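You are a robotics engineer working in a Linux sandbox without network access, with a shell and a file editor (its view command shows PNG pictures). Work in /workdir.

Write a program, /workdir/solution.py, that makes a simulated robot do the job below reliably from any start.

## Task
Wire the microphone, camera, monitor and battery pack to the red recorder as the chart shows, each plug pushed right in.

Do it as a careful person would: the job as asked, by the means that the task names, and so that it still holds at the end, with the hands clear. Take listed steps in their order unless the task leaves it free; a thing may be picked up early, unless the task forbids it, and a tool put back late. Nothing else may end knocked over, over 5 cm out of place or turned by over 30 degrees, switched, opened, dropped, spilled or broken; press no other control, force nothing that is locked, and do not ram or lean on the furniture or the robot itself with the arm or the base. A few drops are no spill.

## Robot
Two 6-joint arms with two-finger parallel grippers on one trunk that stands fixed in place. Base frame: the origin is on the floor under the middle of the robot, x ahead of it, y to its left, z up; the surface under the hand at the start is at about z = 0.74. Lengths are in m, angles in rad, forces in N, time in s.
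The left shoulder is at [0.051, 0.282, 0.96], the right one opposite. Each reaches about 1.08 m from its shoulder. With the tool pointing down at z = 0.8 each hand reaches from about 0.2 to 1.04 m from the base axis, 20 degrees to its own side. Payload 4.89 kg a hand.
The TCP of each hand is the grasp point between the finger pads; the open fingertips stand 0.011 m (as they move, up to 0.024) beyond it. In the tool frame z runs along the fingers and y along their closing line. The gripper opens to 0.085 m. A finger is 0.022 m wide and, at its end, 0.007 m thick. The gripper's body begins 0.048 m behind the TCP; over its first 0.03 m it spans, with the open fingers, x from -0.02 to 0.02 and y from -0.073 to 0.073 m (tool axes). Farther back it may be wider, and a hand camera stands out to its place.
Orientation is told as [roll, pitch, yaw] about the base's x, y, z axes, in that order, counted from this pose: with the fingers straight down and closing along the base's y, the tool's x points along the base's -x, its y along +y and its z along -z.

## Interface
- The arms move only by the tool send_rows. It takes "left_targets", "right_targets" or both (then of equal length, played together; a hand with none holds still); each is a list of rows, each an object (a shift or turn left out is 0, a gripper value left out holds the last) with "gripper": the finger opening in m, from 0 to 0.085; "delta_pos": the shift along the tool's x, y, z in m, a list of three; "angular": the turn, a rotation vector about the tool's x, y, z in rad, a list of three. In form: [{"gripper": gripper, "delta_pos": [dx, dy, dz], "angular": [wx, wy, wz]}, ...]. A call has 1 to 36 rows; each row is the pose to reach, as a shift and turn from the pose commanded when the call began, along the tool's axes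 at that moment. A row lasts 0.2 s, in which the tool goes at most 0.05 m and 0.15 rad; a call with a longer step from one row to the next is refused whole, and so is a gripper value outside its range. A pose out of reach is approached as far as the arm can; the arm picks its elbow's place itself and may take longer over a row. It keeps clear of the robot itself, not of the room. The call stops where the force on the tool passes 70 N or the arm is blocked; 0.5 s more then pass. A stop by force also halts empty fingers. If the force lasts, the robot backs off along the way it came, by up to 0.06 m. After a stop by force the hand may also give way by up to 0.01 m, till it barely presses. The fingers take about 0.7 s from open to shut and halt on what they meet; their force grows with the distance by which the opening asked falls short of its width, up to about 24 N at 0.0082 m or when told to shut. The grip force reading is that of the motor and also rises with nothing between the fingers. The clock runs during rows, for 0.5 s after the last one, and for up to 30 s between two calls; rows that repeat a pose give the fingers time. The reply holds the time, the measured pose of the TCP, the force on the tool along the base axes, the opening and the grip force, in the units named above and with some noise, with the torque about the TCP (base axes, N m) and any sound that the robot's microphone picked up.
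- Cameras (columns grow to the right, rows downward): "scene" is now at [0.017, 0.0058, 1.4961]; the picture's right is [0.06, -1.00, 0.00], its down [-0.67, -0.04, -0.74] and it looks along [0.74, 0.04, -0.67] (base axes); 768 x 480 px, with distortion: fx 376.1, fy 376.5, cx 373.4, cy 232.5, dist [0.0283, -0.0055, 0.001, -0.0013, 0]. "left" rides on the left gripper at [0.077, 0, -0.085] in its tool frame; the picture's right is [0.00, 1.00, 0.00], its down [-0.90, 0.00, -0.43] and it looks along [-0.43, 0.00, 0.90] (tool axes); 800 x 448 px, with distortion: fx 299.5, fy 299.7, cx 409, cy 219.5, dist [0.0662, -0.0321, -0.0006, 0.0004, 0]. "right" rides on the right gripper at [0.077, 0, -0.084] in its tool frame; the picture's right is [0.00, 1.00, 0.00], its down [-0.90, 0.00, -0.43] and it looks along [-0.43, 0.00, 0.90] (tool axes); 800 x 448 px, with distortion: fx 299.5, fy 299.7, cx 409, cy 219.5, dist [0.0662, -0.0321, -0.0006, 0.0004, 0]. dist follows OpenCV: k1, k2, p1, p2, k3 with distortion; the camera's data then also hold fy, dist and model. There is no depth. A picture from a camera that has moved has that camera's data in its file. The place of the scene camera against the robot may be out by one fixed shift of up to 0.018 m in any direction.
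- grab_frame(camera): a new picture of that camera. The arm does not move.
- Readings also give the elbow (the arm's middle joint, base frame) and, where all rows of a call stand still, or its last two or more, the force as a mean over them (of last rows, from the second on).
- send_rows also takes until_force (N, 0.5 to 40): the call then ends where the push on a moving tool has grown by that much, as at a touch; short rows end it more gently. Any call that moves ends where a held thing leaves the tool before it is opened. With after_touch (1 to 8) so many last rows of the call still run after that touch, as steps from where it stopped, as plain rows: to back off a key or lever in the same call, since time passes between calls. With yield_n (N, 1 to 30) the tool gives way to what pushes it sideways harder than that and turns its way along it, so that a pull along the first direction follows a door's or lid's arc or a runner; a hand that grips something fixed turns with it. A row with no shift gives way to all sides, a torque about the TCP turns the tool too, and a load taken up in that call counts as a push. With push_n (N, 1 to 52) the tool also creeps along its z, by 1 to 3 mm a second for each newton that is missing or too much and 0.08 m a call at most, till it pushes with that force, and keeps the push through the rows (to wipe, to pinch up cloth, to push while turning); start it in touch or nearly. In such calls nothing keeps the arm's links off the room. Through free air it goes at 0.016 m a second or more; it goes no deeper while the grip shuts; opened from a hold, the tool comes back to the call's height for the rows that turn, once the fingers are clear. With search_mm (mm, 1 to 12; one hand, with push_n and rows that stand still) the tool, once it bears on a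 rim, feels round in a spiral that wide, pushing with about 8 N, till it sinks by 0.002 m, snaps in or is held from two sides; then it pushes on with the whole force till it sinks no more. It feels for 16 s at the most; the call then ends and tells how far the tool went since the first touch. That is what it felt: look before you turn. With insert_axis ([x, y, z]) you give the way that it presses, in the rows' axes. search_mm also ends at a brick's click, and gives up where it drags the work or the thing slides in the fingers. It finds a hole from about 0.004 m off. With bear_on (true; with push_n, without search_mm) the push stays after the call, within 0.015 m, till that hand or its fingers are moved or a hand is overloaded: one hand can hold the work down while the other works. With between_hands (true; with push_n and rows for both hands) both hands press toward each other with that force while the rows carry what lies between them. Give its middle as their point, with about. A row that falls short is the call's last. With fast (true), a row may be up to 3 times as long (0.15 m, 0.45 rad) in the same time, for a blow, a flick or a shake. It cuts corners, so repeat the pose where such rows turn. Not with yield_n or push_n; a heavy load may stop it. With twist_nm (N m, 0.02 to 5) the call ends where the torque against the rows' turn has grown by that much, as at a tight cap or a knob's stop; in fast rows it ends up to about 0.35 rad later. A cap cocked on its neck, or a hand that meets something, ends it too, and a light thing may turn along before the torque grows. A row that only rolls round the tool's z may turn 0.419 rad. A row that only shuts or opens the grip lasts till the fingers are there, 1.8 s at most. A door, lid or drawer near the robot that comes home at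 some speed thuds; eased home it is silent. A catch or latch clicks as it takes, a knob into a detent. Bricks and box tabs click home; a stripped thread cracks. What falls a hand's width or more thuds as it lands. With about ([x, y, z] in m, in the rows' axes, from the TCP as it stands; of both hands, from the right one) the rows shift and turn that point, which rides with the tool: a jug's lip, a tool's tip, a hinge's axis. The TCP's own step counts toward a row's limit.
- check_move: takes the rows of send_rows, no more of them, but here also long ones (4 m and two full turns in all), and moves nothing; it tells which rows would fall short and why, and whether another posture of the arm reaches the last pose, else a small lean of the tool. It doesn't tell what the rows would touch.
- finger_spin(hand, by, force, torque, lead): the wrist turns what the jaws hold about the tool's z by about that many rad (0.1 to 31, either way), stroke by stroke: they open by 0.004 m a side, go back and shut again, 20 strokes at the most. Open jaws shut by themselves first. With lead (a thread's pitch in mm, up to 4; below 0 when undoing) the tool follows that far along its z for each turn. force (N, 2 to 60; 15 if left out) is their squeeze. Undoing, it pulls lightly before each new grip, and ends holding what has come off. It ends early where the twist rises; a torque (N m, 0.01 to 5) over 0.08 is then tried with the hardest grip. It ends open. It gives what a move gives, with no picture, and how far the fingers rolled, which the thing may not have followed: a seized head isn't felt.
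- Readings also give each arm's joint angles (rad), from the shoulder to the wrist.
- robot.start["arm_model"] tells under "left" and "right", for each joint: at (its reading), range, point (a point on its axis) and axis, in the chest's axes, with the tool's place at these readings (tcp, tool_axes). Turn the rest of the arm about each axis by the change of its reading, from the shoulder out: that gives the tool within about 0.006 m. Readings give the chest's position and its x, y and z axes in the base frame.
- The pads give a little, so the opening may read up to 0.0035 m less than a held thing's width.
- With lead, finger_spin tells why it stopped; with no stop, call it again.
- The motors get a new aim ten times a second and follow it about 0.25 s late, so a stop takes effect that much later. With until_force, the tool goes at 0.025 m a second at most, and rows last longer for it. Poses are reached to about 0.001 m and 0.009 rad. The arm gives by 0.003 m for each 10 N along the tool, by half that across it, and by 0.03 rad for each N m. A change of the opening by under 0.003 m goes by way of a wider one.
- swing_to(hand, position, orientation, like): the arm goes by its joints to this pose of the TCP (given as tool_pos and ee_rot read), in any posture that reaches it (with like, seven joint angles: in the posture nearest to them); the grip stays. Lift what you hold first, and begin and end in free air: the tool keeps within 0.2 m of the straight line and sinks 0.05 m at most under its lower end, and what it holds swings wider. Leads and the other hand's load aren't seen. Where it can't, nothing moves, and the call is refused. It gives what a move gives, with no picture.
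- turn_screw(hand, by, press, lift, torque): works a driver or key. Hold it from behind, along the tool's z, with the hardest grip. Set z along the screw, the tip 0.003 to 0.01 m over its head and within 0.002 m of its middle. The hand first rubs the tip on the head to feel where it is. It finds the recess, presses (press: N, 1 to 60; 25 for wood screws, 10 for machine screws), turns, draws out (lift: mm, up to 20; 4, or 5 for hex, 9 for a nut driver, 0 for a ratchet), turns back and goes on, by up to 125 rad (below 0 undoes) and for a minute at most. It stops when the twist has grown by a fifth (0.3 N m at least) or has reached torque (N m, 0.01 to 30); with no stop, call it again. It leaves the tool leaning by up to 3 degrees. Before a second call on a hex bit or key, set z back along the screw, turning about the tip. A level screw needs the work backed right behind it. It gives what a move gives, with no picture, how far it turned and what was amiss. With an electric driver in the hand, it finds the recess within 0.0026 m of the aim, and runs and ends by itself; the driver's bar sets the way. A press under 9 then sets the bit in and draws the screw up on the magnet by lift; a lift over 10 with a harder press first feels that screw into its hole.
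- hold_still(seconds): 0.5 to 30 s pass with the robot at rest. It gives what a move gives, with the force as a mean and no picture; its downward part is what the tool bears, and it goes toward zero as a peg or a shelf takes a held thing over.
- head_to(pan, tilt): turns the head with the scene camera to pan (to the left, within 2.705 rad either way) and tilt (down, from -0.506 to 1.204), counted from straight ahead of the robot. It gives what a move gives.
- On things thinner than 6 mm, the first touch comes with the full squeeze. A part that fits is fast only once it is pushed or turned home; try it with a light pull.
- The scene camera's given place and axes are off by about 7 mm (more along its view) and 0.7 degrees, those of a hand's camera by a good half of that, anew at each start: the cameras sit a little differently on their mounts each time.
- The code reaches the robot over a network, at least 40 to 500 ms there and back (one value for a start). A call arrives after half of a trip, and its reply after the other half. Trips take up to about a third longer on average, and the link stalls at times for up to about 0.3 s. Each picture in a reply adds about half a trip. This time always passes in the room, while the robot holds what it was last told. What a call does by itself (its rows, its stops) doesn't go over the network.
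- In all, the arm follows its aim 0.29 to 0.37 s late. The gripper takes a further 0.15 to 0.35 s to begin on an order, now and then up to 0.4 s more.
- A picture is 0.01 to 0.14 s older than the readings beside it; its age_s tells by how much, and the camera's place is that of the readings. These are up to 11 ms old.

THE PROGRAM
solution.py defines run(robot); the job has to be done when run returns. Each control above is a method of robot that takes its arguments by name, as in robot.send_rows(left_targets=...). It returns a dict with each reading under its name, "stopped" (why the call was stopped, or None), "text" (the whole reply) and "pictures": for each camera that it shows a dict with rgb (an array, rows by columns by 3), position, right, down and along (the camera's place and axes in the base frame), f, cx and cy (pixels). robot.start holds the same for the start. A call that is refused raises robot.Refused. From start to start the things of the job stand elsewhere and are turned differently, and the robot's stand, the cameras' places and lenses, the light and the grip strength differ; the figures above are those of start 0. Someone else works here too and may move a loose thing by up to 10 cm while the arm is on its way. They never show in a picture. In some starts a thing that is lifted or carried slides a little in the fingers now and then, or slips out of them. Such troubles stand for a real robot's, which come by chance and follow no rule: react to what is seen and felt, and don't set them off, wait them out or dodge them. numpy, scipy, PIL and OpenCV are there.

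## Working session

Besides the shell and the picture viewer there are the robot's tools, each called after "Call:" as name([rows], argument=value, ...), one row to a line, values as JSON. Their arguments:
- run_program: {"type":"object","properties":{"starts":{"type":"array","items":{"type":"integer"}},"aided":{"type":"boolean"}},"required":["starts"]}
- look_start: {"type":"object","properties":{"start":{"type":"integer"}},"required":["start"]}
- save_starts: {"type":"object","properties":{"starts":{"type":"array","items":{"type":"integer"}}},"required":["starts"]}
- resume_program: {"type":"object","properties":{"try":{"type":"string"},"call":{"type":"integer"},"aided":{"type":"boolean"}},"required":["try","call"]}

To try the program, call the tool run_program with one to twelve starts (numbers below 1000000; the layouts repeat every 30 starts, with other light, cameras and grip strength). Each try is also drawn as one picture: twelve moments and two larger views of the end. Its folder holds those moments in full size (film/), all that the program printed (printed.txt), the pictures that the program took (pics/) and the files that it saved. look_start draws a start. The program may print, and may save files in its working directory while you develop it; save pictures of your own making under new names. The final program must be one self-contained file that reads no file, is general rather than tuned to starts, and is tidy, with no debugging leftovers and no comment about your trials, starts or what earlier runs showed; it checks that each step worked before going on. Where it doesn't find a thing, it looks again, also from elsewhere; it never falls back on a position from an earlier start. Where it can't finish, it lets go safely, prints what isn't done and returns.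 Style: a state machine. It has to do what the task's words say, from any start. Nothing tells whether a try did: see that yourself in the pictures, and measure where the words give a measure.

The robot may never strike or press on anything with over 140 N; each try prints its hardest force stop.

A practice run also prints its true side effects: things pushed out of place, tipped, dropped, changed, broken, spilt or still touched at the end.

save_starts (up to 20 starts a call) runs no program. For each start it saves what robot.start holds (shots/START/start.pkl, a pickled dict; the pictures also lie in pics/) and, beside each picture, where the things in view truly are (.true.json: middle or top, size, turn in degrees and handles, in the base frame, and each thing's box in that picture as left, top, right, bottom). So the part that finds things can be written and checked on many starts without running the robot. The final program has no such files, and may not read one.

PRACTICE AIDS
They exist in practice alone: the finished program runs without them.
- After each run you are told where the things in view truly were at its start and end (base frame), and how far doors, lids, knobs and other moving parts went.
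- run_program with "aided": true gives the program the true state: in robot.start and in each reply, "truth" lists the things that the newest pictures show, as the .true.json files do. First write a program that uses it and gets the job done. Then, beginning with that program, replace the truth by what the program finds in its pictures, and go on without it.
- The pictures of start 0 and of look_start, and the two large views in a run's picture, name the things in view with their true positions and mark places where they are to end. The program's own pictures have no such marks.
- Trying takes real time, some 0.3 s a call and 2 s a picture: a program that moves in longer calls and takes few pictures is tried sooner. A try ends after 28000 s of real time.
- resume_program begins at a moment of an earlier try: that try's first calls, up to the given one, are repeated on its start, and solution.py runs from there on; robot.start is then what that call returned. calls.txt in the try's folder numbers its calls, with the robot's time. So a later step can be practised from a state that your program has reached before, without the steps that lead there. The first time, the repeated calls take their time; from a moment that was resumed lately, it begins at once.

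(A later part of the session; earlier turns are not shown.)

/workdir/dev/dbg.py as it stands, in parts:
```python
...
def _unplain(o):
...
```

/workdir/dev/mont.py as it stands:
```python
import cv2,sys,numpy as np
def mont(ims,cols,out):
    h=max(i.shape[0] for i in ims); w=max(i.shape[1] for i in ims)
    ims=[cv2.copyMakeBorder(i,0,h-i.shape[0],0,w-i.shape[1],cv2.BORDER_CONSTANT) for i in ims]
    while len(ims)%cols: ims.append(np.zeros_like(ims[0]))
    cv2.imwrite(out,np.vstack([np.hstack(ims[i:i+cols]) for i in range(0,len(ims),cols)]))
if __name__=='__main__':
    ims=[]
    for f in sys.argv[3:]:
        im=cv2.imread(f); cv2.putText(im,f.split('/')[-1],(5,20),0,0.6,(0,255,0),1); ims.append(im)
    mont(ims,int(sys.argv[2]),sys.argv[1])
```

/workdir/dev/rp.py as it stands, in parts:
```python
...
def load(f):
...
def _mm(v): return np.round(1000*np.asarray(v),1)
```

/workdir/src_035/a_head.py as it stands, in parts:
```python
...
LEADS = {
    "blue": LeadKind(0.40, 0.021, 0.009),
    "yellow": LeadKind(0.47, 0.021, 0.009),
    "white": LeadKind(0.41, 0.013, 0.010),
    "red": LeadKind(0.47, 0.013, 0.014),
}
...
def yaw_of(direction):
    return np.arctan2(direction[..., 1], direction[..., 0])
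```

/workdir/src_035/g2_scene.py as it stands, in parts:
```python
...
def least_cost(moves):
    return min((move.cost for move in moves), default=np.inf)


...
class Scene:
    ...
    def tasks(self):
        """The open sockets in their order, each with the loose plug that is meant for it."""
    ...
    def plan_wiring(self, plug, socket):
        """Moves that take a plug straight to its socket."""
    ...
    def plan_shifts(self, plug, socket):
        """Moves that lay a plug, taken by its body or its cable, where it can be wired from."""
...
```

```bash
cd /workdir && cat src/a_head.py src/f_robot.py src/g1_plan.py
```

```text
"""Wire the microphone, camera, monitor and battery pack to the red recorder.

The program surveys the table with both hand cameras, then runs a state machine
that takes one plug at a time: look, choose, take, aim, insert, let go, look again.
A lead that is caught under the chart or a device is first drawn out with both hands.
"""
import itertools
from dataclasses import dataclass, field, replace

import cv2
import numpy as np
from scipy import fft
from scipy.ndimage import gaussian_filter, maximum_filter1d
from scipy.optimize import least_squares
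from scipy.sparse.csgraph import connected_components, dijkstra
from scipy.spatial import cKDTree
from scipy.spatial.transform import Rotation

HANDS = ("left", "right")
SIDE = {"left": 1.0, "right": -1.0}
OTHER = {"left": "right", "right": "left"}
AHEAD, LEFT, UP = np.eye(3)
TABLE = 0.74


class Trouble(Exception):
    """A step did not go as it should."""


# ------------------------------------------------------------------ the things

@dataclass(frozen=True)
class LeadKind:
    length: float   # of the cable between the plugs
    width: float    # of the plug's body
    tip: float      # length of the metal tip

    @property
    def flat(self):
        return self.width > THICK


THICK, BODY = 0.013, 0.030   # of every plug
CABLE = 0.006
LEADS = {
    "blue": LeadKind(0.40, 0.021, 0.009),
    "yellow": LeadKind(0.47, 0.021, 0.009),
    "white": LeadKind(0.41, 0.013, 0.010),
    "red": LeadKind(0.47, 0.013, 0.014),
}


@dataclass(frozen=True)
class Socket:
    device: str
    label: str
    colour: str
    u: float
    v: float

    def __str__(self):
        return f"{self.colour} plug in {self.device} {self.label}"


# The chart's wiring.
WIRING = {
    "blue": (Socket("recorder", "CAMERA", "blue", -0.023, -0.028),
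             Socket("camera", "OUT", "blue", 0.0145, 0.010)),
    "yellow": (Socket("recorder", "SCREEN", "yellow", 0.069, -0.028),
               Socket("monitor", "IN", "yellow", 0.0, -0.036)),
    "white": (Socket("recorder", "POWER", "white", 0.023, -0.028),
              Socket("battery", "OUT", "white", 0.0, -0.026)),
    "red": (Socket("recorder", "MIC", "red", -0.069, -0.028),
            Socket("microphone", "OUT", "red", 0.0, -0.036)),
}
# The recorder's flat plugs go in before its round ones, as the hand must lean along its row
# of sockets for them, and the leads in front before those behind, so that none gets tangled.
SOCKETS = [WIRING[colour][end] for colour, end in (
    ("blue", 0), ("blue", 1), ("white", 1), ("yellow", 1),
    ("yellow", 0), ("white", 0), ("red", 1), ("red", 0))]

# Each device in its own axes (u along its labels, v away from its front): the
# height of the face with the sockets, and boxes (u0, u1, v0, v1, top) round it.
FACE = {"recorder": 0.0455, "camera": 0.0795, "battery": 0.0615,
        "microphone": 0.0275, "monitor": 0.0275}
SOLIDS = {
    "recorder": [(-0.100, 0.100, -0.052, 0.052, 0.046), (-0.085, 0.085, 0.017, 0.039, 0.055)],
    "camera": [(-0.045, 0.043, -0.011, 0.050, 0.082), (-0.028, 0.028, -0.056, -0.011, 0.072)],
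    "battery": [(-0.040, 0.040, -0.052, 0.052, 0.062)],
    "microphone": [(-0.042, 0.042, -0.055, 0.055, 0.028), (-0.020, 0.020, 0.012, 0.052, 0.161)],
    "monitor": [(-0.062, 0.062, -0.055, 0.055, 0.028), (-0.062, 0.062, 0.024, 0.057, 0.055),
                (-0.062, 0.062, 0.031, 0.057, 0.080), (-0.062, 0.062, 0.038, 0.057, 0.110)],
}
CAMERA_PLATE = (-0.059, -0.056, 0), (0.059, 0.056, 0.009)   # white, under the camera
CHART_WIDTH, CHART_SLOPE, CHART_DEPTH = 0.42, 0.305, 0.195
CHART_LEAN = np.radians(30)


# -------------------------------------------------------------------- geometry

def unit(v):
    v = np.asarray(v, float)
    return v / np.linalg.norm(v, axis=-1, keepdims=True)


def level(v):
    return np.asarray(v) * [1, 1, 0]


def distance(a, b):
    return np.linalg.norm(a - b, axis=-1)


def combinations(*values):
    """Every combination of the values, as one array for each of them."""
    return np.array(list(itertools.product(*values)), float).T


def turn(axis, angle):
    """Rotation matrices about an axis, for one angle or an array of them."""
    return Rotation.from_rotvec(np.asarray(axis) * np.asarray(angle)[..., None]).as_matrix()


def frame(z, x):
    """Axes with the given z and an x as near as can be to the given one."""
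    z = unit(z)
    x = unit(x - z * np.sum(x * z, -1, keepdims=True))
    return np.stack([x, np.cross(z, x), z], -1)


def angle_between(a, b):
    """Angle of the rotation that takes axes a to axes b."""
    return np.arccos(np.clip((np.sum(a * b, (-1, -2)) - 1) / 2, -1, 1))


@dataclass(frozen=True)
class Pose:
    """A place p and axes R; both may be stacks."""
    p: np.ndarray
    R: np.ndarray

    def __getitem__(self, index):
        return Pose(self.p[index], self.R[index])

    def __matmul__(self, other):
        return Pose(self.p + (self.R @ other.p[..., None])[..., 0], self.R @ other.R)

    def inverse(self):
        back = np.swapaxes(self.R, -1, -2)
        return Pose(-(back @ self.p[..., None])[..., 0], back)

    def shifted(self, step):
        p = self.p + step
        return Pose(p, np.broadcast_to(self.R, p.shape + (3,)))

    def points(self, local):
        return self.p[..., None, :] + np.asarray(local) @ np.swapaxes(self.R, -1, -2)

    def local(self, points):
        return (np.asarray(points) - self.p) @ self.R


def stack(poses):
    return Pose(np.concatenate([np.reshape(pose.p, (-1, 3)) for pose in poses]),
                np.concatenate([np.reshape(pose.R, (-1, 3, 3)) for pose in poses]))


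def on_table(x, y, yaw):
    return Pose(np.array([x, y, TABLE]), turn(UP, yaw))


def yaw_of(direction):
    return np.arctan2(direction[..., 1], direction[..., 0])


# -------------------------------------------------------------------- the robot

class Arms:
    """Moves the hands along paths in the base frame, and keeps the readings and sounds."""

    def __init__(self, robot):
        self.robot, self.reading = robot, robot.start
        self.snaps = self.pops = 0   # a plug snaps as it goes home and pops as it comes loose

    def listen(self, reply):
        heard = str(reply.get("heard"))
        self.snaps += heard.count("snap")
        self.pops += heard.count("pop")
        return reply

    def picture(self, hand):
        return self.listen(self.robot.grab_frame(camera=hand))["pictures"][hand]

    def pose(self, hand):
        R = Rotation.from_euler("xyz", self.reading[f"{hand}_ee_rot"]).as_matrix() @ FINGERS_DOWN
        return Pose(np.array(self.reading[f"{hand}_tool_pos"], float), R)

    def opening(self, hand):
        return self.reading[f"{hand}_gripper_width"]

    def force(self, hand):
        return np.linalg.norm(self.reading[f"{hand}_ft_force"])

    def load(self, hand):
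        return -self.reading[f"{hand}_ft_force"][2]

    def send(self, rows, **options):
        targets = {f"{hand}_targets": hand_rows for hand, hand_rows in rows.items()}
        try:
            self.reading = self.listen(self.robot.send_rows(**targets, **options))
        except self.robot.Refused as refusal:
            raise Trouble(f"a move was refused: {refusal}") from refusal
        return self.reading["stopped"]

    def rows_to(self, hand, poses, opening):
        steps = self.pose(hand).inverse() @ poses
        rows = [{"delta_pos": p.tolist(), "angular": w.tolist()}
                for p, w in zip(steps.p, Rotation.from_matrix(steps.R).as_rotvec())]
        return rows if opening is None else [dict(row, gripper=opening) for row in rows]

    def follow(self, paths, opening=None, pace=1.0, settle=0, **options):
        """Play dense paths, one a hand; returns why the move stopped, or None."""
        progress = {hand: np.r_[0, np.cumsum(rows_between(path))] for hand, path in paths.items()}
        count = max(1, int(np.ceil(max(s[-1] for s in progress.values()) / pace / 0.93)))
        shares = np.minimum(np.arange(1, count + settle + 1) / count, 1)
        for part in np.array_split(shares, int(np.ceil(len(shares) / 36))):
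            poses = {hand: path_at(path, progress[hand], part) for hand, path in paths.items()}
            stopped = self.send({hand: self.rows_to(hand, poses[hand], opening) for hand in paths},
                                **options)
            if stopped:
                return stopped
            for hand in paths:
                here, goal = self.pose(hand), poses[hand][-1]
                if distance(here.p, goal.p) > 0.015 or angle_between(here.R, goal.R) > 0.1:
                    return f"the {hand} hand fell short"
        return None

    def line(self, hand, *goals, **options):
        return self.follow({hand: straight_path(self.pose(hand), *goals)}, **options)

    def line_exactly(self, hand, goal, **options):
        """A straight move, followed up until the readings agree with the goal."""
        stopped = self.line(hand, goal, settle=1, **options)
        for _ in range(2):
            if stopped or distance(self.pose(hand).p, goal.p) < 0.0008:
                break
            stopped = self.line(hand, goal, settle=1)
        return stopped

    def grip(self, hand, opening):
        self.send({hand: [{"gripper": opening}]})
        return self.opening(hand)

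    def shift(self, hand, step, **options):
        return self.line(hand, self.pose(hand).shifted(step), **options)

    def pull(self, hand, force, direction):
        """Creep along a direction for a few seconds, with no more than this force."""
        return self.send({hand: [{}] * 14}, push_n=force,
                         insert_axis=(self.pose(hand).R.T @ direction).tolist())

    def feel_down(self, hand, push, search):
        """Press what is held straight down, feeling round for a hole; tells whether it snapped in."""
        snaps = self.snaps
        self.send({hand: [{}] * 5}, push_n=push, search_mm=search,
                  insert_axis=(self.pose(hand).R.T @ -UP).tolist())
        return self.snaps > snaps


def path_at(path, progress, shares):
    index = np.interp(shares * progress[-1], progress + 1e-9 * np.arange(len(progress)),
                      np.arange(len(progress)))
    index[shares >= 1] = len(progress) - 1
    low = np.minimum(index.astype(int), len(progress) - 2)
    t = index - low
    a, b = path[low], path[low + 1]
    rotation = Rotation.from_matrix(np.swapaxes(a.R, 1, 2) @ b.R).as_rotvec()
    return Pose(a.p + t[:, None] * (b.p - a.p), a.R @ turn(rotation, t))


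# ----------------------------------------------------------------------- grasps

HOVER, STAND_OFF = 0.07, 0.035
HOPELESS = 100
# The pitch is the angle from the plug's axis to the fingers.  A plug that is to be
# wired must sit square in the pads, and the hand must clear the socket's device.
FOR_WIRING = dict(pitches=range(25, 96, 10), yaws=range(-20, 21, 10), rolls=range(-12, 13, 6), flips=(0, 1))
FOR_SHIFTING = dict(pitches=range(40, 131, 10), yaws=(-20, -10, 0, 10, 20),
                    rolls=range(-30, 31, 6), flips=(0, 1))
FOR_PINCHING = dict(pitches=range(60, 121, 15), yaws=(-15, 0, 15), rolls=(-10, 0, 10), flips=(0, 1))


@dataclass
class Grasp:
    """One way, or a stack of ways, to take a plug."""
    tool: Pose      # where the fingers close
    held: Pose      # the plug in tool axes once the pads have squared it up
    width: float    # what the fingers close on
    opening: float  # of the fingers before that
    roll: float     # of the fingers about the plug, as they close
    cost: float

    def __getitem__(self, index):
        return Grasp(*(value[index] for value in vars(self).values()))

    def best(self):
        return self[np.argmin(self.cost)]


def fingertip_drop(R, opening):
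    """How far the fingers' lowest corner lies below the middle between their ends."""
    return 0.011 * np.abs(R[..., 2, 0]) + (opening / 2 + 0.007) * np.abs(R[..., 2, 1])


def pose_cost(hand, poses, tool, obstacles):
    """A cost that is small where the hand is within reach and well clear of everything."""
    centres, radii, room = arm_balls(hand, poses, tool)
    gap = obstacles.clearance(centres, radii)
    return (4 * nearness(gap, 0.006) + 4 * nearness(room, 0.004) + HOPELESS * ((gap < 0) | (room < 0.002))
            + 4 * pressing(obstacles.cable_clearance(centres, radii), 0.008))


def grasp_options(hand, plug, widths, obstacles, best_pitch, pitches, yaws, rolls, flips):
    """Grasps across a plug, whose widths are given along its y and its x."""
    quarter, *angles, flip = combinations(range(4), pitches, yaws, rolls, flips)
    sides = plug.R @ turn(UP, quarter * np.pi / 2)
    usable = (sides[:, 2, 0] > -0.3) & (np.abs(sides[:, 2, 1]) < 0.75)
    quarter, flip, sides = quarter[usable], flip[usable], sides[usable]
    pitch, yaw, roll = np.radians(angles)[:, usable]
    leaning = turn(LEFT, -pitch) @ turn(UP, flip * np.pi)
    R = sides @ turn(AHEAD, yaw) @ turn(UP, roll) @ leaning
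    width = np.where(quarter % 2, widths[1], widths[0])
    opening = width + 0.009 + 0.002 * np.round((0.02 * np.abs(yaw) + 0.008 * np.abs(roll)) / 0.002)
    tips = plug.p + (sides @ np.column_stack([0.011 * np.abs(np.cos(pitch)) - 0.0055, 0 * pitch,
                                              0.003 * np.cos(pitch)])[..., None])[..., 0]
    lift = np.maximum(TABLE + 0.001 + fingertip_drop(R, opening) - tips[:, 2], 0)
    tool = Pose(tips + np.outer(lift, UP) - FINGERTIP * R[..., 2], R)
    centre = (tool.inverse() @ plug).p * [1, 0, 1]
    held = Pose(centre, np.swapaxes(leaning, 1, 2) @ turn(UP, -quarter * np.pi / 2))
    cost = (np.abs(np.degrees(pitch) - best_pitch) / 12 + (yaw / 0.16) ** 2 + (roll / 0.13) ** 2
            + HOPELESS * (lift > 0.013) + flip)
    for size in np.unique(opening):
        these = opening == size
        fingers = np.vstack([finger_balls(size) - [0, 0, back, 0] for back in (0, 0.007, 0.02)])
        fingers = tool[these].points(fingers[:, :3]), fingers[:, 3]
        gap = obstacles.clearance(*fingers, table=False)
        cost[these] += 30 * nearness(gap, 0.0015) + HOPELESS * (gap < 0)
        cost[these] += 10 * ramp(obstacles.cable_clearance(*fingers), 0.0, -0.005)
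        between = tool[these].points([(0, 0, z) for z in (-0.04, -0.02, 0)])
        cost[these] += 20 * ramp(obstacles.cable_clearance(between, size / 2), 0.002, -0.003)
        cost[these] += pose_cost(hand, tool[these], body_balls(size), obstacles)
        cost[these] += pose_cost(hand, tool[these].shifted(-STAND_OFF * R[these, :, 2]),
                                 hand_balls(size), obstacles) / 4
    return Grasp(tool, held, width, opening, roll, cost)


def pinch_options(hand, plug, cable, obstacles):
    """For each of some places on the cable behind a plug, the best grasp on the cable there."""
    grasps = [grasp_options(hand, place, (CABLE, CABLE), obstacles, 90, **FOR_PINCHING).best()
              for place in trace_cable(cable, plug)]
    return [replace(grasp, held=grasp.tool.inverse() @ plug,
                    cost=grasp.cost + 6 + 50 * distance(grasp.tool.p, plug.p)) for grasp in grasps]


def carrying(grasp, kind):
    """Balls for the hand with a plug in it; one that is held by its cable dangles and gives way."""
    plug = [placed(grasp.held, plug_balls(kind))] if grasp.width > CABLE else []
    return np.vstack([hand_balls(grasp.width), *plug])


def wrist_roll(hand, poses):
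    return Posture(hand, poses.p, poses.R[..., 2]).roll_of(poses.R)


def plan_insertion(hand, grasp, socket, room, obstacles, other_end):
    """The best way round for a held plug to sit in a socket: its cost and the plug's turn."""
    spins = np.radians((0, 180) if LEADS[socket.colour].flat else range(0, 360, 15))
    tool = room.seated(socket, spins) @ grasp.held.inverse()
    opening = grasp.width + 0.009
    fingers = tool.points(finger_balls(opening)[:, :3]), finger_balls(opening)[:, 3]
    cost = pose_cost(hand, tool, body_balls(opening), obstacles)
    cost += 4 * nearness(obstacles.clearance(*fingers), 0.002)
    cost += pose_cost(hand, tool.shifted(HOVER * UP), hand_balls(opening), obstacles) / 2
    cost += 0.6 * np.abs(wrist_roll(hand, tool) - wrist_roll(hand, stack([grasp.tool])))
    # The cable should fall away from the hand, not over it.
    away = unit(level(other_end - room.mouth(socket).p))
    arches = other_end[2] > TABLE + 0.03
    cost += (12 if arches else 3) * ramp(-level(tool.R[..., 2]) @ away / 0.7, -0.5, 1) ** 2
    return cost.min(), spins[np.argmin(cost)]


def laying(grasp, plug, spots):
    """Tool poses that put a plug, taken with this grasp, down at the spots."""
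    R = spots.R @ frame(plug.R[:, 2], UP + 1e-6 * AHEAD).T @ grasp.tool.R
    tool = Pose(spots.p - (R @ grasp.held.p[:, None])[..., 0], R)
    tips = tool.p + FINGERTIP * R[..., 2]
    lift = np.maximum(TABLE + 0.002 + fingertip_drop(R, grasp.opening) - tips[..., 2], 0.001)
    return tool.shifted(lift[..., None] * UP)
```

```bash
cd /workdir && dev/sm2.sh 35 254 | cut -c1-220 | head -120; echo ------; cat dev/sm2.sh dev/lg.sh dev/rp.py dev/lib.py dev/mk.sh
```

```text
#### 254
!the fingers hold more than the red plug 
[3] r red SHIFT 1.1/3.0 90 0 
[7] r red SHIFT 3.0/8.4 90 0 draw_out 
[10] l blue camera 3.0/12.5 45 0 (116) snap 
[15] r yellow recorder 2.2/41.6 45 0 (145) snap 
[20] r white SHIFT 9.0/43.9 83 0 PINCH (176) 
[24] r white battery 1.4/24.6 45 -6 (204) snap 
[29] r yellow monitor 3.7/37.3 35 0 (234) snap 
[34] l red microphone 4.5/36.6 55 -6 (264) snap 
[39] r white recorder 3.7/56.9 45 6 (294) snap 
[44] l red recorder 3.5/57.2 45 6 (325) snap 
[49] r blue SHIFT 47.3/86.9 110 -30 (356) !the blue plug is not in the fingers !noplug 
------
#!/bin/bash
# one line per move
for s in "${@:2}"; do echo "#### $s"; awk '/^   plan/{printf "\n[%d] %s %s %s %s ", n+1, substr($2,1,1), $3, ($4=="(\x27shift\x27,")?"SHIFT":$7, ""; for(i=1;i<=NF;i++) if($i=="cost"||$i=="pitch"||$i=="roll") printf "%s ", $(i+1); if($NF<0.007) printf "PINCH "} /took/{n=$7} /^TROUBLE/{printf "!%s ", substr($0,9,45)} /SNAP/{printf "snap "} /POP/{printf "POP@%s ",$1} /THUD/{printf "THUD@%s ",$1} /^== (lead_round|draw_out|clasp_device|press_again|sweep_clear)/{printf "%s ",$2} /^== choose/{c=$4} /^== take /{printf "(%s ",$4}' runs/0$1_start$s/log.txt | sed 's/  */ /g; s/\(!no loose plug is seen within reach \)\+/!noplug /; s/\(!the recorder was not found \)\+/!norec /'; echo; done
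#!/bin/bash
# lg.sh RUN START FROMCALL TOCALL
awk -v a=$3 -v b=$4 '$1+0>=a && $1 ~ /^[0-9]+$/ && $1+0<=b {p=1} $1 ~ /^[0-9]+$/ && $1+0>b {exit} p' runs/0$1_start$2/log.txt | grep -v -E 'took|^   (blue|yellow|white|red|plan|device)' | sed -E 's/stopped in row/STOP/; s/ \((left|right) hand\)//; s/the force on the tool changed.*//; s/it sank and bears.*/sank/; s/\.[0-9]([] ])/\1/g; s/ +/ /g; s/\[ /[/g; s/ \]/]/g; s/ t[0-9]+ / /; s/w0\.0/w/' | cut -c1-110
# after lib.py: replay of saved states
import glob,sys,re; sys.path.insert(0,'/workdir/dev')
from mont import mont
_ALL=[s for p in WIRING.values() for s in p]; RELIEF=0.01; _src=open('/workdir/dev/dbg.py').read(); exec(_src[_src.index('def _plain'):_src.index('class _Robot')])
class _R: pass
def load(f):
    d=pickle.load(open(f,'rb')); b,a=_unplain(d['before']),_unplain(d['after']); V=[]
    for cam,p,rd,tr in d['pics']:
        p=dict(p); p['rgb']=cv2.imdecode(p['rgb'],1); ro=_R(); ro.start=rd; A=Arms(ro); balls=[]
        for h in HANDS:
            c,rad,_=arm_balls(h,stack([A.pose(h)]),hand_balls(A.opening(h)) if h!=cam else np.zeros((0,4))); balls.append(np.column_stack([c[0],rad]))
        v=View(cam,p,A.pose(cam),A.opening(cam),np.concatenate(balls)); v.truth=tr or []; v.reading=rd
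        V.append(v.calibrate(a['mounts'][cam]) if a['mounts'] else v)
    return b,a,V
def bgr(v,g=0.75): return np.ascontiguousarray((255*(v.raw/255.)**g).astype(np.uint8)[...,::-1])
def wire(img,v,plug,kind,col=(0,255,0),k=1,o=(0,0)):
    c=np.array(list(itertools.product((-1,1),repeat=3)))*[THICK/2,kind.width/2,BODY/2]
    q=(v.project(plug.points(c))[0]+0.5-o)*k-0.5
    for i,j in itertools.combinations(range(8),2):
        if bin(i^j).count('1')==1: cv2.line(img,tuple(np.int32(q[i]*16)),tuple(np.int32(q[j]*16)),col,1,cv2.LINE_AA,4)
    t=(v.project(plug.points([(0,0,BODY/2),(0,0,BODY/2+kind.tip)]))[0]+0.5-o)*k-0.5
    cv2.line(img,tuple(np.int32(t[0]*16)),tuple(np.int32(t[1]*16)),col,1,cv2.LINE_AA,4)
def txt(img,s): cv2.putText(img,s,(3,13),0,0.42,(0,0,0),3); cv2.putText(img,s,(3,13),0,0.42,(255,255,255),1); return img

def _mm(v): return np.round(1000*np.asarray(v),1)
import glob
for _f in sorted(glob.glob('/workdir/src/[a-y]*_*.py')): exec(compile(open(_f).read(),_f,'exec'))
import pickle,time
np.set_printoptions(precision=3,suppress=True,linewidth=160)
#!/bin/bash
cd /workdir; cat src/[a-y]*_*.py dev/dbg.py $@ > solution.py; python3 -c "import solution"
```

```bash
cd /workdir && ls runs/035_start254/*.pkl | head -70 | xargs -n1 basename | tr '\n' ' '; cat > /tmp/p254.py <<'EOF'
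exec(open('dev/lib.py').read()); exec(open('dev/rp.py').read())
import glob
def costs(f):
    d=pickle.load(open(f,'rb')); a=_unplain(d['after']); sc=a['scene']
    print(f, 'plugged',[str(s) for s in sc.plugged])
    print(' rec',_mm(sc.room.devices['recorder'].p), np.degrees(yaw_of(sc.room.devices['recorder'].R[:,0])).round(), 'chart',_mm(sc.room.chart.p))
    for c in LEADS: print('  ',c,[(_mm(p.p).round().tolist(), np.degrees(yaw_of(p.R[:,2])).round()) for p in sc.loose[c]])
    for socket,plug in sc.tasks()[:3]:
        t=time.time(); w=sc.plan_wiring(plug,socket); s=sc.plan_shifts(plug,socket)
        print('   ',socket,'wire',round(least_cost(w),1),'shift',[(m.hand,round(m.cost,1),round(m.grasp.cost,1),round(m.grasp.width,3),_mm(m.spot.p).round().tolist()) for m in s], round(time.time()-t,1))
for n in sys.argv[1:]:
    costs(glob.glob('runs/035_start254/%03d_*.pkl'%int(n))[0])
EOF
python3 /tmp/p254.py 1 9 14 19
```

```text
001_survey.pkl 002_choose.pkl 003_take_caught.pkl 004_recover.pkl 005_survey.pkl 006_choose.pkl 007_take_caught.pkl 008_let_go.pkl 009_survey.pkl 010_choose.pkl 011_take.pkl 012_aim.pkl 013_let_go.pkl 014_look.pkl 015_choose.pkl 016_take.pkl 017_aim.pkl 018_let_go.pkl 019_look.pkl 020_choose.pkl 021_take.pkl 022_let_go.pkl 023_look.pkl 024_choose.pkl 025_take.pkl 026_aim.pkl 027_let_go.pkl 028_look.pkl 029_choose.pkl 030_take.pkl 031_aim.pkl 032_let_go.pkl 033_look.pkl 034_choose.pkl 035_take.pkl 036_aim.pkl 037_let_go.pkl 038_look.pkl 039_choose.pkl 040_take.pkl 041_aim.pkl 042_let_go.pkl 043_look.pkl 044_choose.pkl 045_take.pkl 046_aim.pkl 047_let_go.pkl 048_look.pkl 049_choose.pkl 050_take.pkl 051_recover.pkl 052_look.pkl 053_choose.pkl 054_recover.pkl 055_look.pkl 056_choose.pkl 057_recover.pkl 058_look.pkl 059_choose.pkl 060_recover.pkl 061_look.pkl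 062_choose.pkl 063_recover.pkl 064_look.pkl 065_choose.pkl 066_recover.pkl 067_look.pkl 068_choose.pkl 069_recover.pkl 070_look.pkl runs/035_start254/001_survey.pkl plugged []
 rec [ 729.5 -114.2  740. ] -90.0 chart [ 945.5 -115.   740. ]
   blue [([820.0, 96.0, 747.0], np.float64(90.0)), ([820.0, -348.0, 746.0], np.float64(-90.0))]
   yellow [([891.0, 160.0, 747.0], np.float64(89.0)), ([889.0, -355.0, 747.0], np.float64(-88.0))]
   white [([856.0, 123.0, 746.0], np.float64(86.0)), ([856.0, -332.0, 746.0], np.float64(-87.0))]
   red [([934.0, 141.0, 746.0], np.float64(90.0)), ([954.0, -373.0, 747.0], np.float64(-92.0))]
    blue plug in recorder CAMERA wire 8.4 shift [('right', np.float64(17.8), np.float64(2.4), np.float64(0.021), [800.0, -408.0, 746.0]), ('left', np.float64(33.5), np.float64(15.6), np.float64(0.006), [820.0, -318.0, 746.0])] 2.7
    blue plug in camera OUT wire 4.5 shift [('left', np.float64(19.4), np.float64(2.5), np.float64(0.021), [800.0, 66.0, 746.0]), ('right', np.float64(19.4), np.float64(2.5), np.float64(0.021), [800.0, 66.0, 746.0])] 3.2
    white plug in battery OUT wire 14.9 shift [('right', np.float64(24.8), np.float64(12.4), np.float64(0.013), [776.0, -452.0, 746.0]), ('right', np.float64(26.9), np.float64(14.1), np.float64(0.006), [756.0, -452.0, 746.0])] 3.1
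runs/035_start254/009_survey.pkl plugged []
 rec [ 729.4 -114.7  740. ] -90.0 chart [ 939.3 -133.5  740. ]
   blue [([821.0, 97.0, 746.0], np.float64(90.0)), ([820.0, -349.0, 746.0], np.float64(-89.0))]
   yellow [([892.0, 160.0, 747.0], np.float64(89.0)), ([854.0, -354.0, 747.0], np.float64(-110.0))]
   white [([856.0, 123.0, 746.0], np.float64(87.0)), ([841.0, -330.0, 747.0], np.float64(-98.0))]
   red [([911.0, 56.0, 746.0], np.float64(79.0)), ([872.0, -389.0, 747.0], np.float64(-100.0))]
    blue plug in recorder CAMERA wire 21.8 shift [('right', np.float64(23.3), np.float64(10.4), np.float64(0.006), [800.0, -319.0, 746.0]), ('right', np.float64(24.7), np.float64(11.1), np.float64(0.006), [760.0, -499.0, 746.0])] 2.5
    blue plug in camera OUT wire 4.5 shift [('left', np.float64(19.6), np.float64(3.0), np.float64(0.021), [821.0, 67.0, 746.0]), ('right', np.float64(19.6), np.float64(3.0), np.float64(0.021), [821.0, 67.0, 746.0])] 3.3
    white plug in battery OUT wire 36.8 shift [('right', np.float64(25.5), np.float64(12.4), np.float64(0.006), [761.0, -450.0, 746.0]), ('right', np.float64(26.1), np.float64(12.8), np.float64(0.006), [761.0, -450.0, 746.0])] 3.1
runs/035_start254/014_look.pkl plugged ['blue plug in camera OUT']
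 rec [ 729.4 -114.3  740. ] -90.0 chart [ 939.3 -133.5  740. ]
   blue [([803.0, -181.0, 749.0], np.float64(-84.0))]
   yellow [([892.0, 160.0, 746.0], np.float64(90.0)), ([854.0, -352.0, 748.0], np.float64(-111.0))]
   white [([840.0, -330.0, 746.0], np.float64(-101.0)), ([856.0, 124.0, 746.0], np.float64(87.0))]
   red [([872.0, -389.0, 746.0], np.float64(-101.0)), ([911.0, 56.0, 746.0], np.float64(78.0))]
    blue plug in recorder CAMERA wire inf shift [] 0.8
    white plug in battery OUT wire 24.8 shift [('right', np.float64(20.3), np.float64(8.9), np.float64(0.006), [820.0, -300.0, 746.0]), ('right', np.float64(20.8), np.float64(9.4), np.float64(0.006), [820.0, -300.0, 746.0])] 4.3
    yellow plug in monitor IN wire 28.1 shift [('right', np.float64(28.8), np.float64(9.6), np.float64(0.006), [794.0, -322.0, 746.0]), ('right', np.float64(28.6), np.float64(9.6), np.float64(0.006), [794.0, -322.0, 746.0])] 3.1
runs/035_start254/019_look.pkl plugged ['blue plug in camera OUT', 'yellow plug in recorder SCREEN']
 rec [ 729.5 -114.   740. ] -90.0 chart [ 939.3 -133.5  740. ]
   blue [([803.0, -181.0, 749.0], np.float64(-86.0))]
   yellow [([856.0, -349.0, 748.0], np.float64(-113.0))]
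   white [([842.0, -333.0, 747.0], np.float64(-98.0)), ([856.0, 124.0, 746.0], np.float64(88.0))]
   red [([872.0, -389.0, 746.0], np.float64(-100.0)), ([910.0, 56.0, 746.0], np.float64(76.0))]
    blue plug in recorder CAMERA wire inf shift [('right', np.float64(66.4), np.float64(50.0), np.float64(0.021), [823.0, -61.0, 746.0])] 2.4
    white plug in battery OUT wire 26.4 shift [('right', np.float64(20.9), np.float64(9.0), np.float64(0.006), [822.0, -303.0, 746.0]), ('right', np.float64(21.4), np.float64(9.5), np.float64(0.006), [822.0, -303.0, 746.0])] 4.5
    yellow plug in monitor IN wire 31.4 shift [('right', np.float64(34.2), np.float64(9.0), np.float64(0.006), [736.0, -499.0, 746.0]), ('right', np.float64(34.5), np.float64(9.5), np.float64(0.006), [736.0, -499.0, 746.0])] 2.8
```

```bash
cd /workdir && grep -n -E "^==|TROUBLE|stopped" runs/035_start264/log.txt | head -70 | cut -c1-200
```

```text
1:== survey (call 0)
16:== choose (call 20)
18:== take_caught (call 20)
26:28 t53 l n1 until=3 p[1011.6  154.5  768.6] F[-0.5 -0.5  1.7] o1 T0.04 w0.0179  stopped in row 1 (left hand): the force on the tool changed by as much as was asked; the comman  
29:31 t57 l n1 until=5 p[1011.9  154.9  768.7] F[ 0.4 -0.1  0.3] o1 T0.02 w0.0172  stopped in row 1 (left hand): the force on the tool changed by as much as was asked; the comman  
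32:34 t61 l n1 until=5 p[1012.7  154.6  768.8] F[1.  0.3 1.4] o1 T0.06 w0.0180  stopped in row 1 (left hand): the force on the tool changed by as much as was asked; the comman  
37:== hold_chart (call 36)
41:39 t72 r n17 until=8 p[1011.7 -108.7  804.2] F[-0.7  1.3  2.5] o1 T0.07 w0.0000  stopped in row 8 (right hand): the force on the tool changed by as much as was asked; the comma  
44:== draw_out (call 40)
48:43 t79 l n3 until=7 p[969.5 138.1 775.2] F[1.1 0.8 0.7] o6 T0.06 w0.0000  stopped in row 1 (left hand): the force on the tool passed its limit at 70 N (the readings are   
49:TROUBLE the red plug is not in the fingers
51:== recover (call 43)
60:== survey (call 50)
73:== choose (call 68)
75:== take_caught (call 68)
86:TROUBLE the red plug is not in the fingers
89:== recover (call 78)
96:== survey (call 83)
109:== choose (call 101)
111:== take_caught (call 101)
119:TROUBLE the red plug is not in the fingers
122:== recover (call 108)
129:== survey (call 113)
142:== choose (call 131)
144:== take_caught (call 131)
155:TROUBLE the red plug is not in the fingers
158:== recover (call 141)
165:== survey (call 146)
178:== choose (call 164)
180:== take_caught (call 164)
188:TROUBLE the red plug is not in the fingers
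191:== recover (call 171)
198:== survey (call 176)
211:== choose (call 194)
213:== take_caught (call 194)
223:TROUBLE the red plug is not in the fingers
226:== recover (call 203)
233:== survey (call 208)
246:== choose (call 226)
248:== take_caught (call 226)
259:TROUBLE the red plug is not in the fingers
262:== recover (call 236)
269:== survey (call 241)
282:== choose (call 259)
284:== take_caught (call 259)
294:TROUBLE the red plug is not in the fingers
297:== recover (call 268)
304:== survey (call 273)
317:== choose (call 291)
320:== take (call 291)
330:== aim (call 300)
337:== insert (call 304)
340:307 t679 r n5 push_=16 searc=4 p[ 747.2 -112.2  814.3] F[0.4 0.3 1.1] o1 T0.05 w0.0207 SNAP stopped in row 5 (right hand): it sank and bears again, or is held from two sides [[0.0006, -0.0011, -0.
342:== let_go (call 307)
349:== look (call 312)
359:== choose (call 322)
362:== take (call 322)
372:TROUBLE the blue plug is not in the fingers
374:== recover (call 332)
382:== look (call 338)
391:== choose (call 347)
394:== take (call 347)
404:TROUBLE the blue plug is not in the fingers
406:== recover (call 357)
414:== look (call 363)
423:== choose (call 372)
426:== take (call 372)
436:TROUBLE the blue plug is not in the fingers
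438:== recover (call 382)
446:== look (call 388)
```

```bash
cd /workdir && sed -n 16,60p runs/035_start264/log.txt | cut -c1-260; sed -n 75,95p runs/035_start264/log.txt | cut -c1-200; grep -n "70 N" runs/035_start2*/log.txt | cut -c1-220
```

```text
== choose (call 20)
   choose took 0s cpu 0s file 2
== take_caught (call 20)
21 t36 r n5  p[ 581.7 -359.9 1030.4] F[-0.8 -0.6  0.5] o1 T0.05 w0.0000    
   hold right across -0.0 z [ 0.44  0.37 -0.82]
22 t46 l n16  p[1000.1  152.9  805.1] F[0.1 0.  0.1] o1 T0.01 w0.0002    
23 t47 l n1  p[1000.1  152.9  805.1] F[0.9 0.4 0.2] o1 T0.03 w0.0280    
25 t48 l n2  p[1005.7  153.4  789.9] F[ 0.2 -0.2 -0.3] o1 T0.02 w0.0280    
26 t50 l n2 until=5 p[1011.5  154.6  770.6] F[0.9 0.8 1.1] o1 T0.04 w0.0280    
27 t52 l n1  p[1011.6  154.5  770.7] F[-0.1 -0.2  0.1] o1 T0.02 w0.0179    
28 t53 l n1 until=3 p[1011.6  154.5  768.6] F[-0.5 -0.5  1.7] o1 T0.04 w0.0179  stopped in row 1 (left hand): the force on the tool changed by as much as was asked; the comman  
29 t54 l n1  p[1011.5  154.2  769.5] F[ 0.7 -0.4  2. ] o1 T0.05 w0.0143    
30 t56 l n1  p[1011.5  155.1  768.8] F[ 0.  -0.5  0.8] o0 T0.06 w0.0175    
31 t57 l n1 until=5 p[1011.9  154.9  768.7] F[ 0.4 -0.1  0.3] o1 T0.02 w0.0172  stopped in row 1 (left hand): the force on the tool changed by as much as was asked; the comman  
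32 t58 l n1  p[1012.2  154.7  769.7] F[ 0.  -0.5  2.1] o1 T0.06 w0.0151    
33 t60 l n1  p[1011.8  154.8  768.7] F[-1.4  1.   1.9] o1 T0.05 w0.0184    
34 t61 l n1 until=5 p[1012.7  154.6  768.8] F[1.  0.3 1.4] o1 T0.06 w0.0180  stopped in row 1 (left hand): the force on the tool changed by as much as was asked; the comman  
35 t62 l n1  p[1012.5  154.4  769.4] F[ 0.5 -1.1  2.6] o1 T0.02 w0.0148    
36 t63 l n1  p[1012.6  154.9  769.4] F[-0.4 -1.2  0.2] o1 T0.02 w0.0148    
   plan left red ('shift', array([-36.1,   3.4,  -0.1]), array([-0.,  1.,  0.])) cost 9.5/13.0 pitch 80 roll -18 plug [1020.4  155.6  746.6] [ 0.14  0.99 -0.  ] w 0.013
   take_caught took 68s cpu 6s file 3
== hold_chart (call 36)
   hold right across -0.0 z [ 0.44  0.37 -0.82]
37 t67 r n14  p[ 991.6 -125.   829.8] F[ 0.  -0.9  0.2] o1 T0.03 w0.0000    
38 t70 r n1 until=6 p[1000.5 -110.1  803.5] F[-0.6  0.2  0. ] o1 T0.02 w0.0000    
39 t72 r n17 until=8 p[1011.7 -108.7  804.2] F[-0.7  1.3  2.5] o1 T0.07 w0.0000  stopped in row 8 (right hand): the force on the tool changed by as much as was asked; the comma  
40 t73 r n1  p[1011.6 -108.7  803.7] F[-7.2 -0.1  4.5] o1 T0.03 w0.0000    
   hold_chart took 21s cpu 1s file 3
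== draw_out (call 40)
   haul 8.9 [0.1, 0.1, 0.0, 0.0, 0.0, 0.0, 0.0, 0.0, 0.0, 0.0, 0.0, 0.0, 0.0, 0.0, 0.0, 0.1, 0.0, 0.1, 0.0, 0.0, 0.0, 0.0, 0.0, 0.0, 0.0, 0.1] turns [21, 29, 21, 14, 18, 23, 1, 10, 1, 11, 2, 2, 2, 17, 2, 2, 1, 11, 1, 10, 1, 1, 1, 1, 1, 1]
41 t77 l n3 until=7 p[987.9 146.6 772.7] F[3.  1.2 0.1] o9 T0.11 w0.0136    
42 t79 l n4 until=7 p[970.7 138.2 774.5] F[ 4.9  0.3 -2.9] o11 T0.11 w0.0132    
43 t79 l n3 until=7 p[969.5 138.1 775.2] F[1.1 0.8 0.7] o6 T0.06 w0.0000  stopped in row 1 (left hand): the force on the tool passed its limit at 70 N (the readings are   
TROUBLE the red plug is not in the fingers
   draw_out took 26s cpu 3s file 3
== recover (call 43)
44 t85 l n1  p[968.9 136.6 773.1] F[-0.6  0.   0. ] o1 T0.02 w0.0000    
45 t86 r n2  p[ 997.6 -120.   828.1] F[-0.6 -0.3 -0.7] o0 T0.02 w0.0000    
46 t88 r n1 until=5 p[ 984.7 -130.9  852.4] F[-0.3  0.7 -1. ] o0 T0.04 w0.0000    
47 t91 r n9  p[ 821.4 -321.  1012.9] F[-0.7  1.4 -0.2] o1 T0.02 w0.0000    
48 t92 l n2  p[959.2 132.6 801.2] F[-0.5 -0.4  0.2] o1 T0.04 w0.0000    
49 t94 l n1 until=5 p[949.3 128.  828.8] F[ 0.3 -0.3 -1. ] o2 T0.04 w0.0000    
50 t98 l n13  p[ 821.9  117.  1010.3] F[ 0.  -0.5  0.8] o1 T0.04 w0.0000    
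   recover took 37s cpu 1s file 4
== survey (call 50)
== take_caught (call 68)
69 t129 r n5  p[ 582.1 -358.9 1031.5] F[-0.3  0.1  0.4] o1 T0.03 w0.0000    
   hold right across -0.0 z [ 0.44  0.37 -0.82]
70 t137 l n11  p[972.1 114.3 829. ] F[-1.1  0.3  0.5] o1 T0.06 w0.0000    
71 t143 l n1  p[972.2 114.4 829.1] F[-0.2  0.3  0.3] o1 T0.03 w0.0000    
73 t145 l n3  p[970.3 108.3 817.7] F[ 0.2 -0.8  0.5] o1 T0.01 w0.0000    
74 t146 l n2  p[970.5 108.3 816. ] F[-0.3  0.1  0.3] o1 T0.01 w0.0000    
75 t148 l n2 until=5 p[975.6 103.3 796.5] F[-0.7  0.1 -0.8] o1 T0.03 w0.0000    
76 t154 l n1  p[975.7 103.4 796.5] F[0.9 0.2 0.8] o1 T0.04 w0.0000    
77 t155 l n1 until=3 p[975.5 102.3 791.1] F[-0.2 -1.1  0.2] o0 T0.02 w0.0000    
78 t160 l n1  p[975.5 102.3 791.1] F[ 0.  -0.3  0.1] o1 T0.02 w0.0000    
TROUBLE the red plug is not in the fingers
   plan left red ('shift', array([ -7.6,  47. , -29. ]), array([-1. ,  0.2,  0. ])) cost 10.8/16.0 pitch 130 roll 18 plug [977.9  94.9 775.5] [-0.74 -0.37  0.56] w 0.013
   take_caught took 74s cpu 6s file 7
== recover (call 78)
79 t166 l n1  p[975.5 102.3 791.1] F[-0.4  0.   0.1] o1 T0.02 w0.0000    
80 t169 r n7  p[ 825.3 -325.  1010.1] F[ 0.5  0.2 -0.4] o1 T0.04 w0.0000    
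81 t170 l n2  p[969.1 110.7 818.5] F[-0.9 -0.2  0.1] o1 T0.01 w0.0000    
82 t172 l n1 until=6 p[962.6 117.9 847.3] F[ 0.2 -0.3 -1.4] o0 T0.02 w0.0000    
83 t174 l n7  p[ 825.3  116.  1009.4] F[-0.1  0.3 -1.1] o0 T0.05 w0.0000    
   recover took 21s cpu 1s file 8
runs/035_start251/log.txt:65:64 t117 r n14 push_=15 p[1006.5 -255.3  778.9] F[-0.6 -1.  -0.2] o2 T0.04 w0.0000  stopped in row 13 (right hand): the force on the tool passed its limit at 70 N (the readings ar  
runs/035_start254/log.txt:84:76 t138 r n2 until=7 p[ 898.2 -374.7  767. ] F[-0.8 -0.2 -0.4] o0 T0.05 w0.0126  stopped in row 1 (left hand): the force on the tool passed its limit at 70 N (the readings are   
runs/035_start261/log.txt:535:422 t1190 l n1  p[867.6  67.8 773.4] F[1.1 0.  5.8] o1 T0.05 w0.0133  stopped in row 1 (left hand): the force on the tool passed its limit at 70 N (the readings are   
runs/035_start264/log.txt:48:43 t79 l n3 until=7 p[969.5 138.1 775.2] F[1.1 0.8 0.7] o6 T0.06 w0.0000  stopped in row 1 (left hand): the force on the tool passed its limit at 70 N (the readings are   
```

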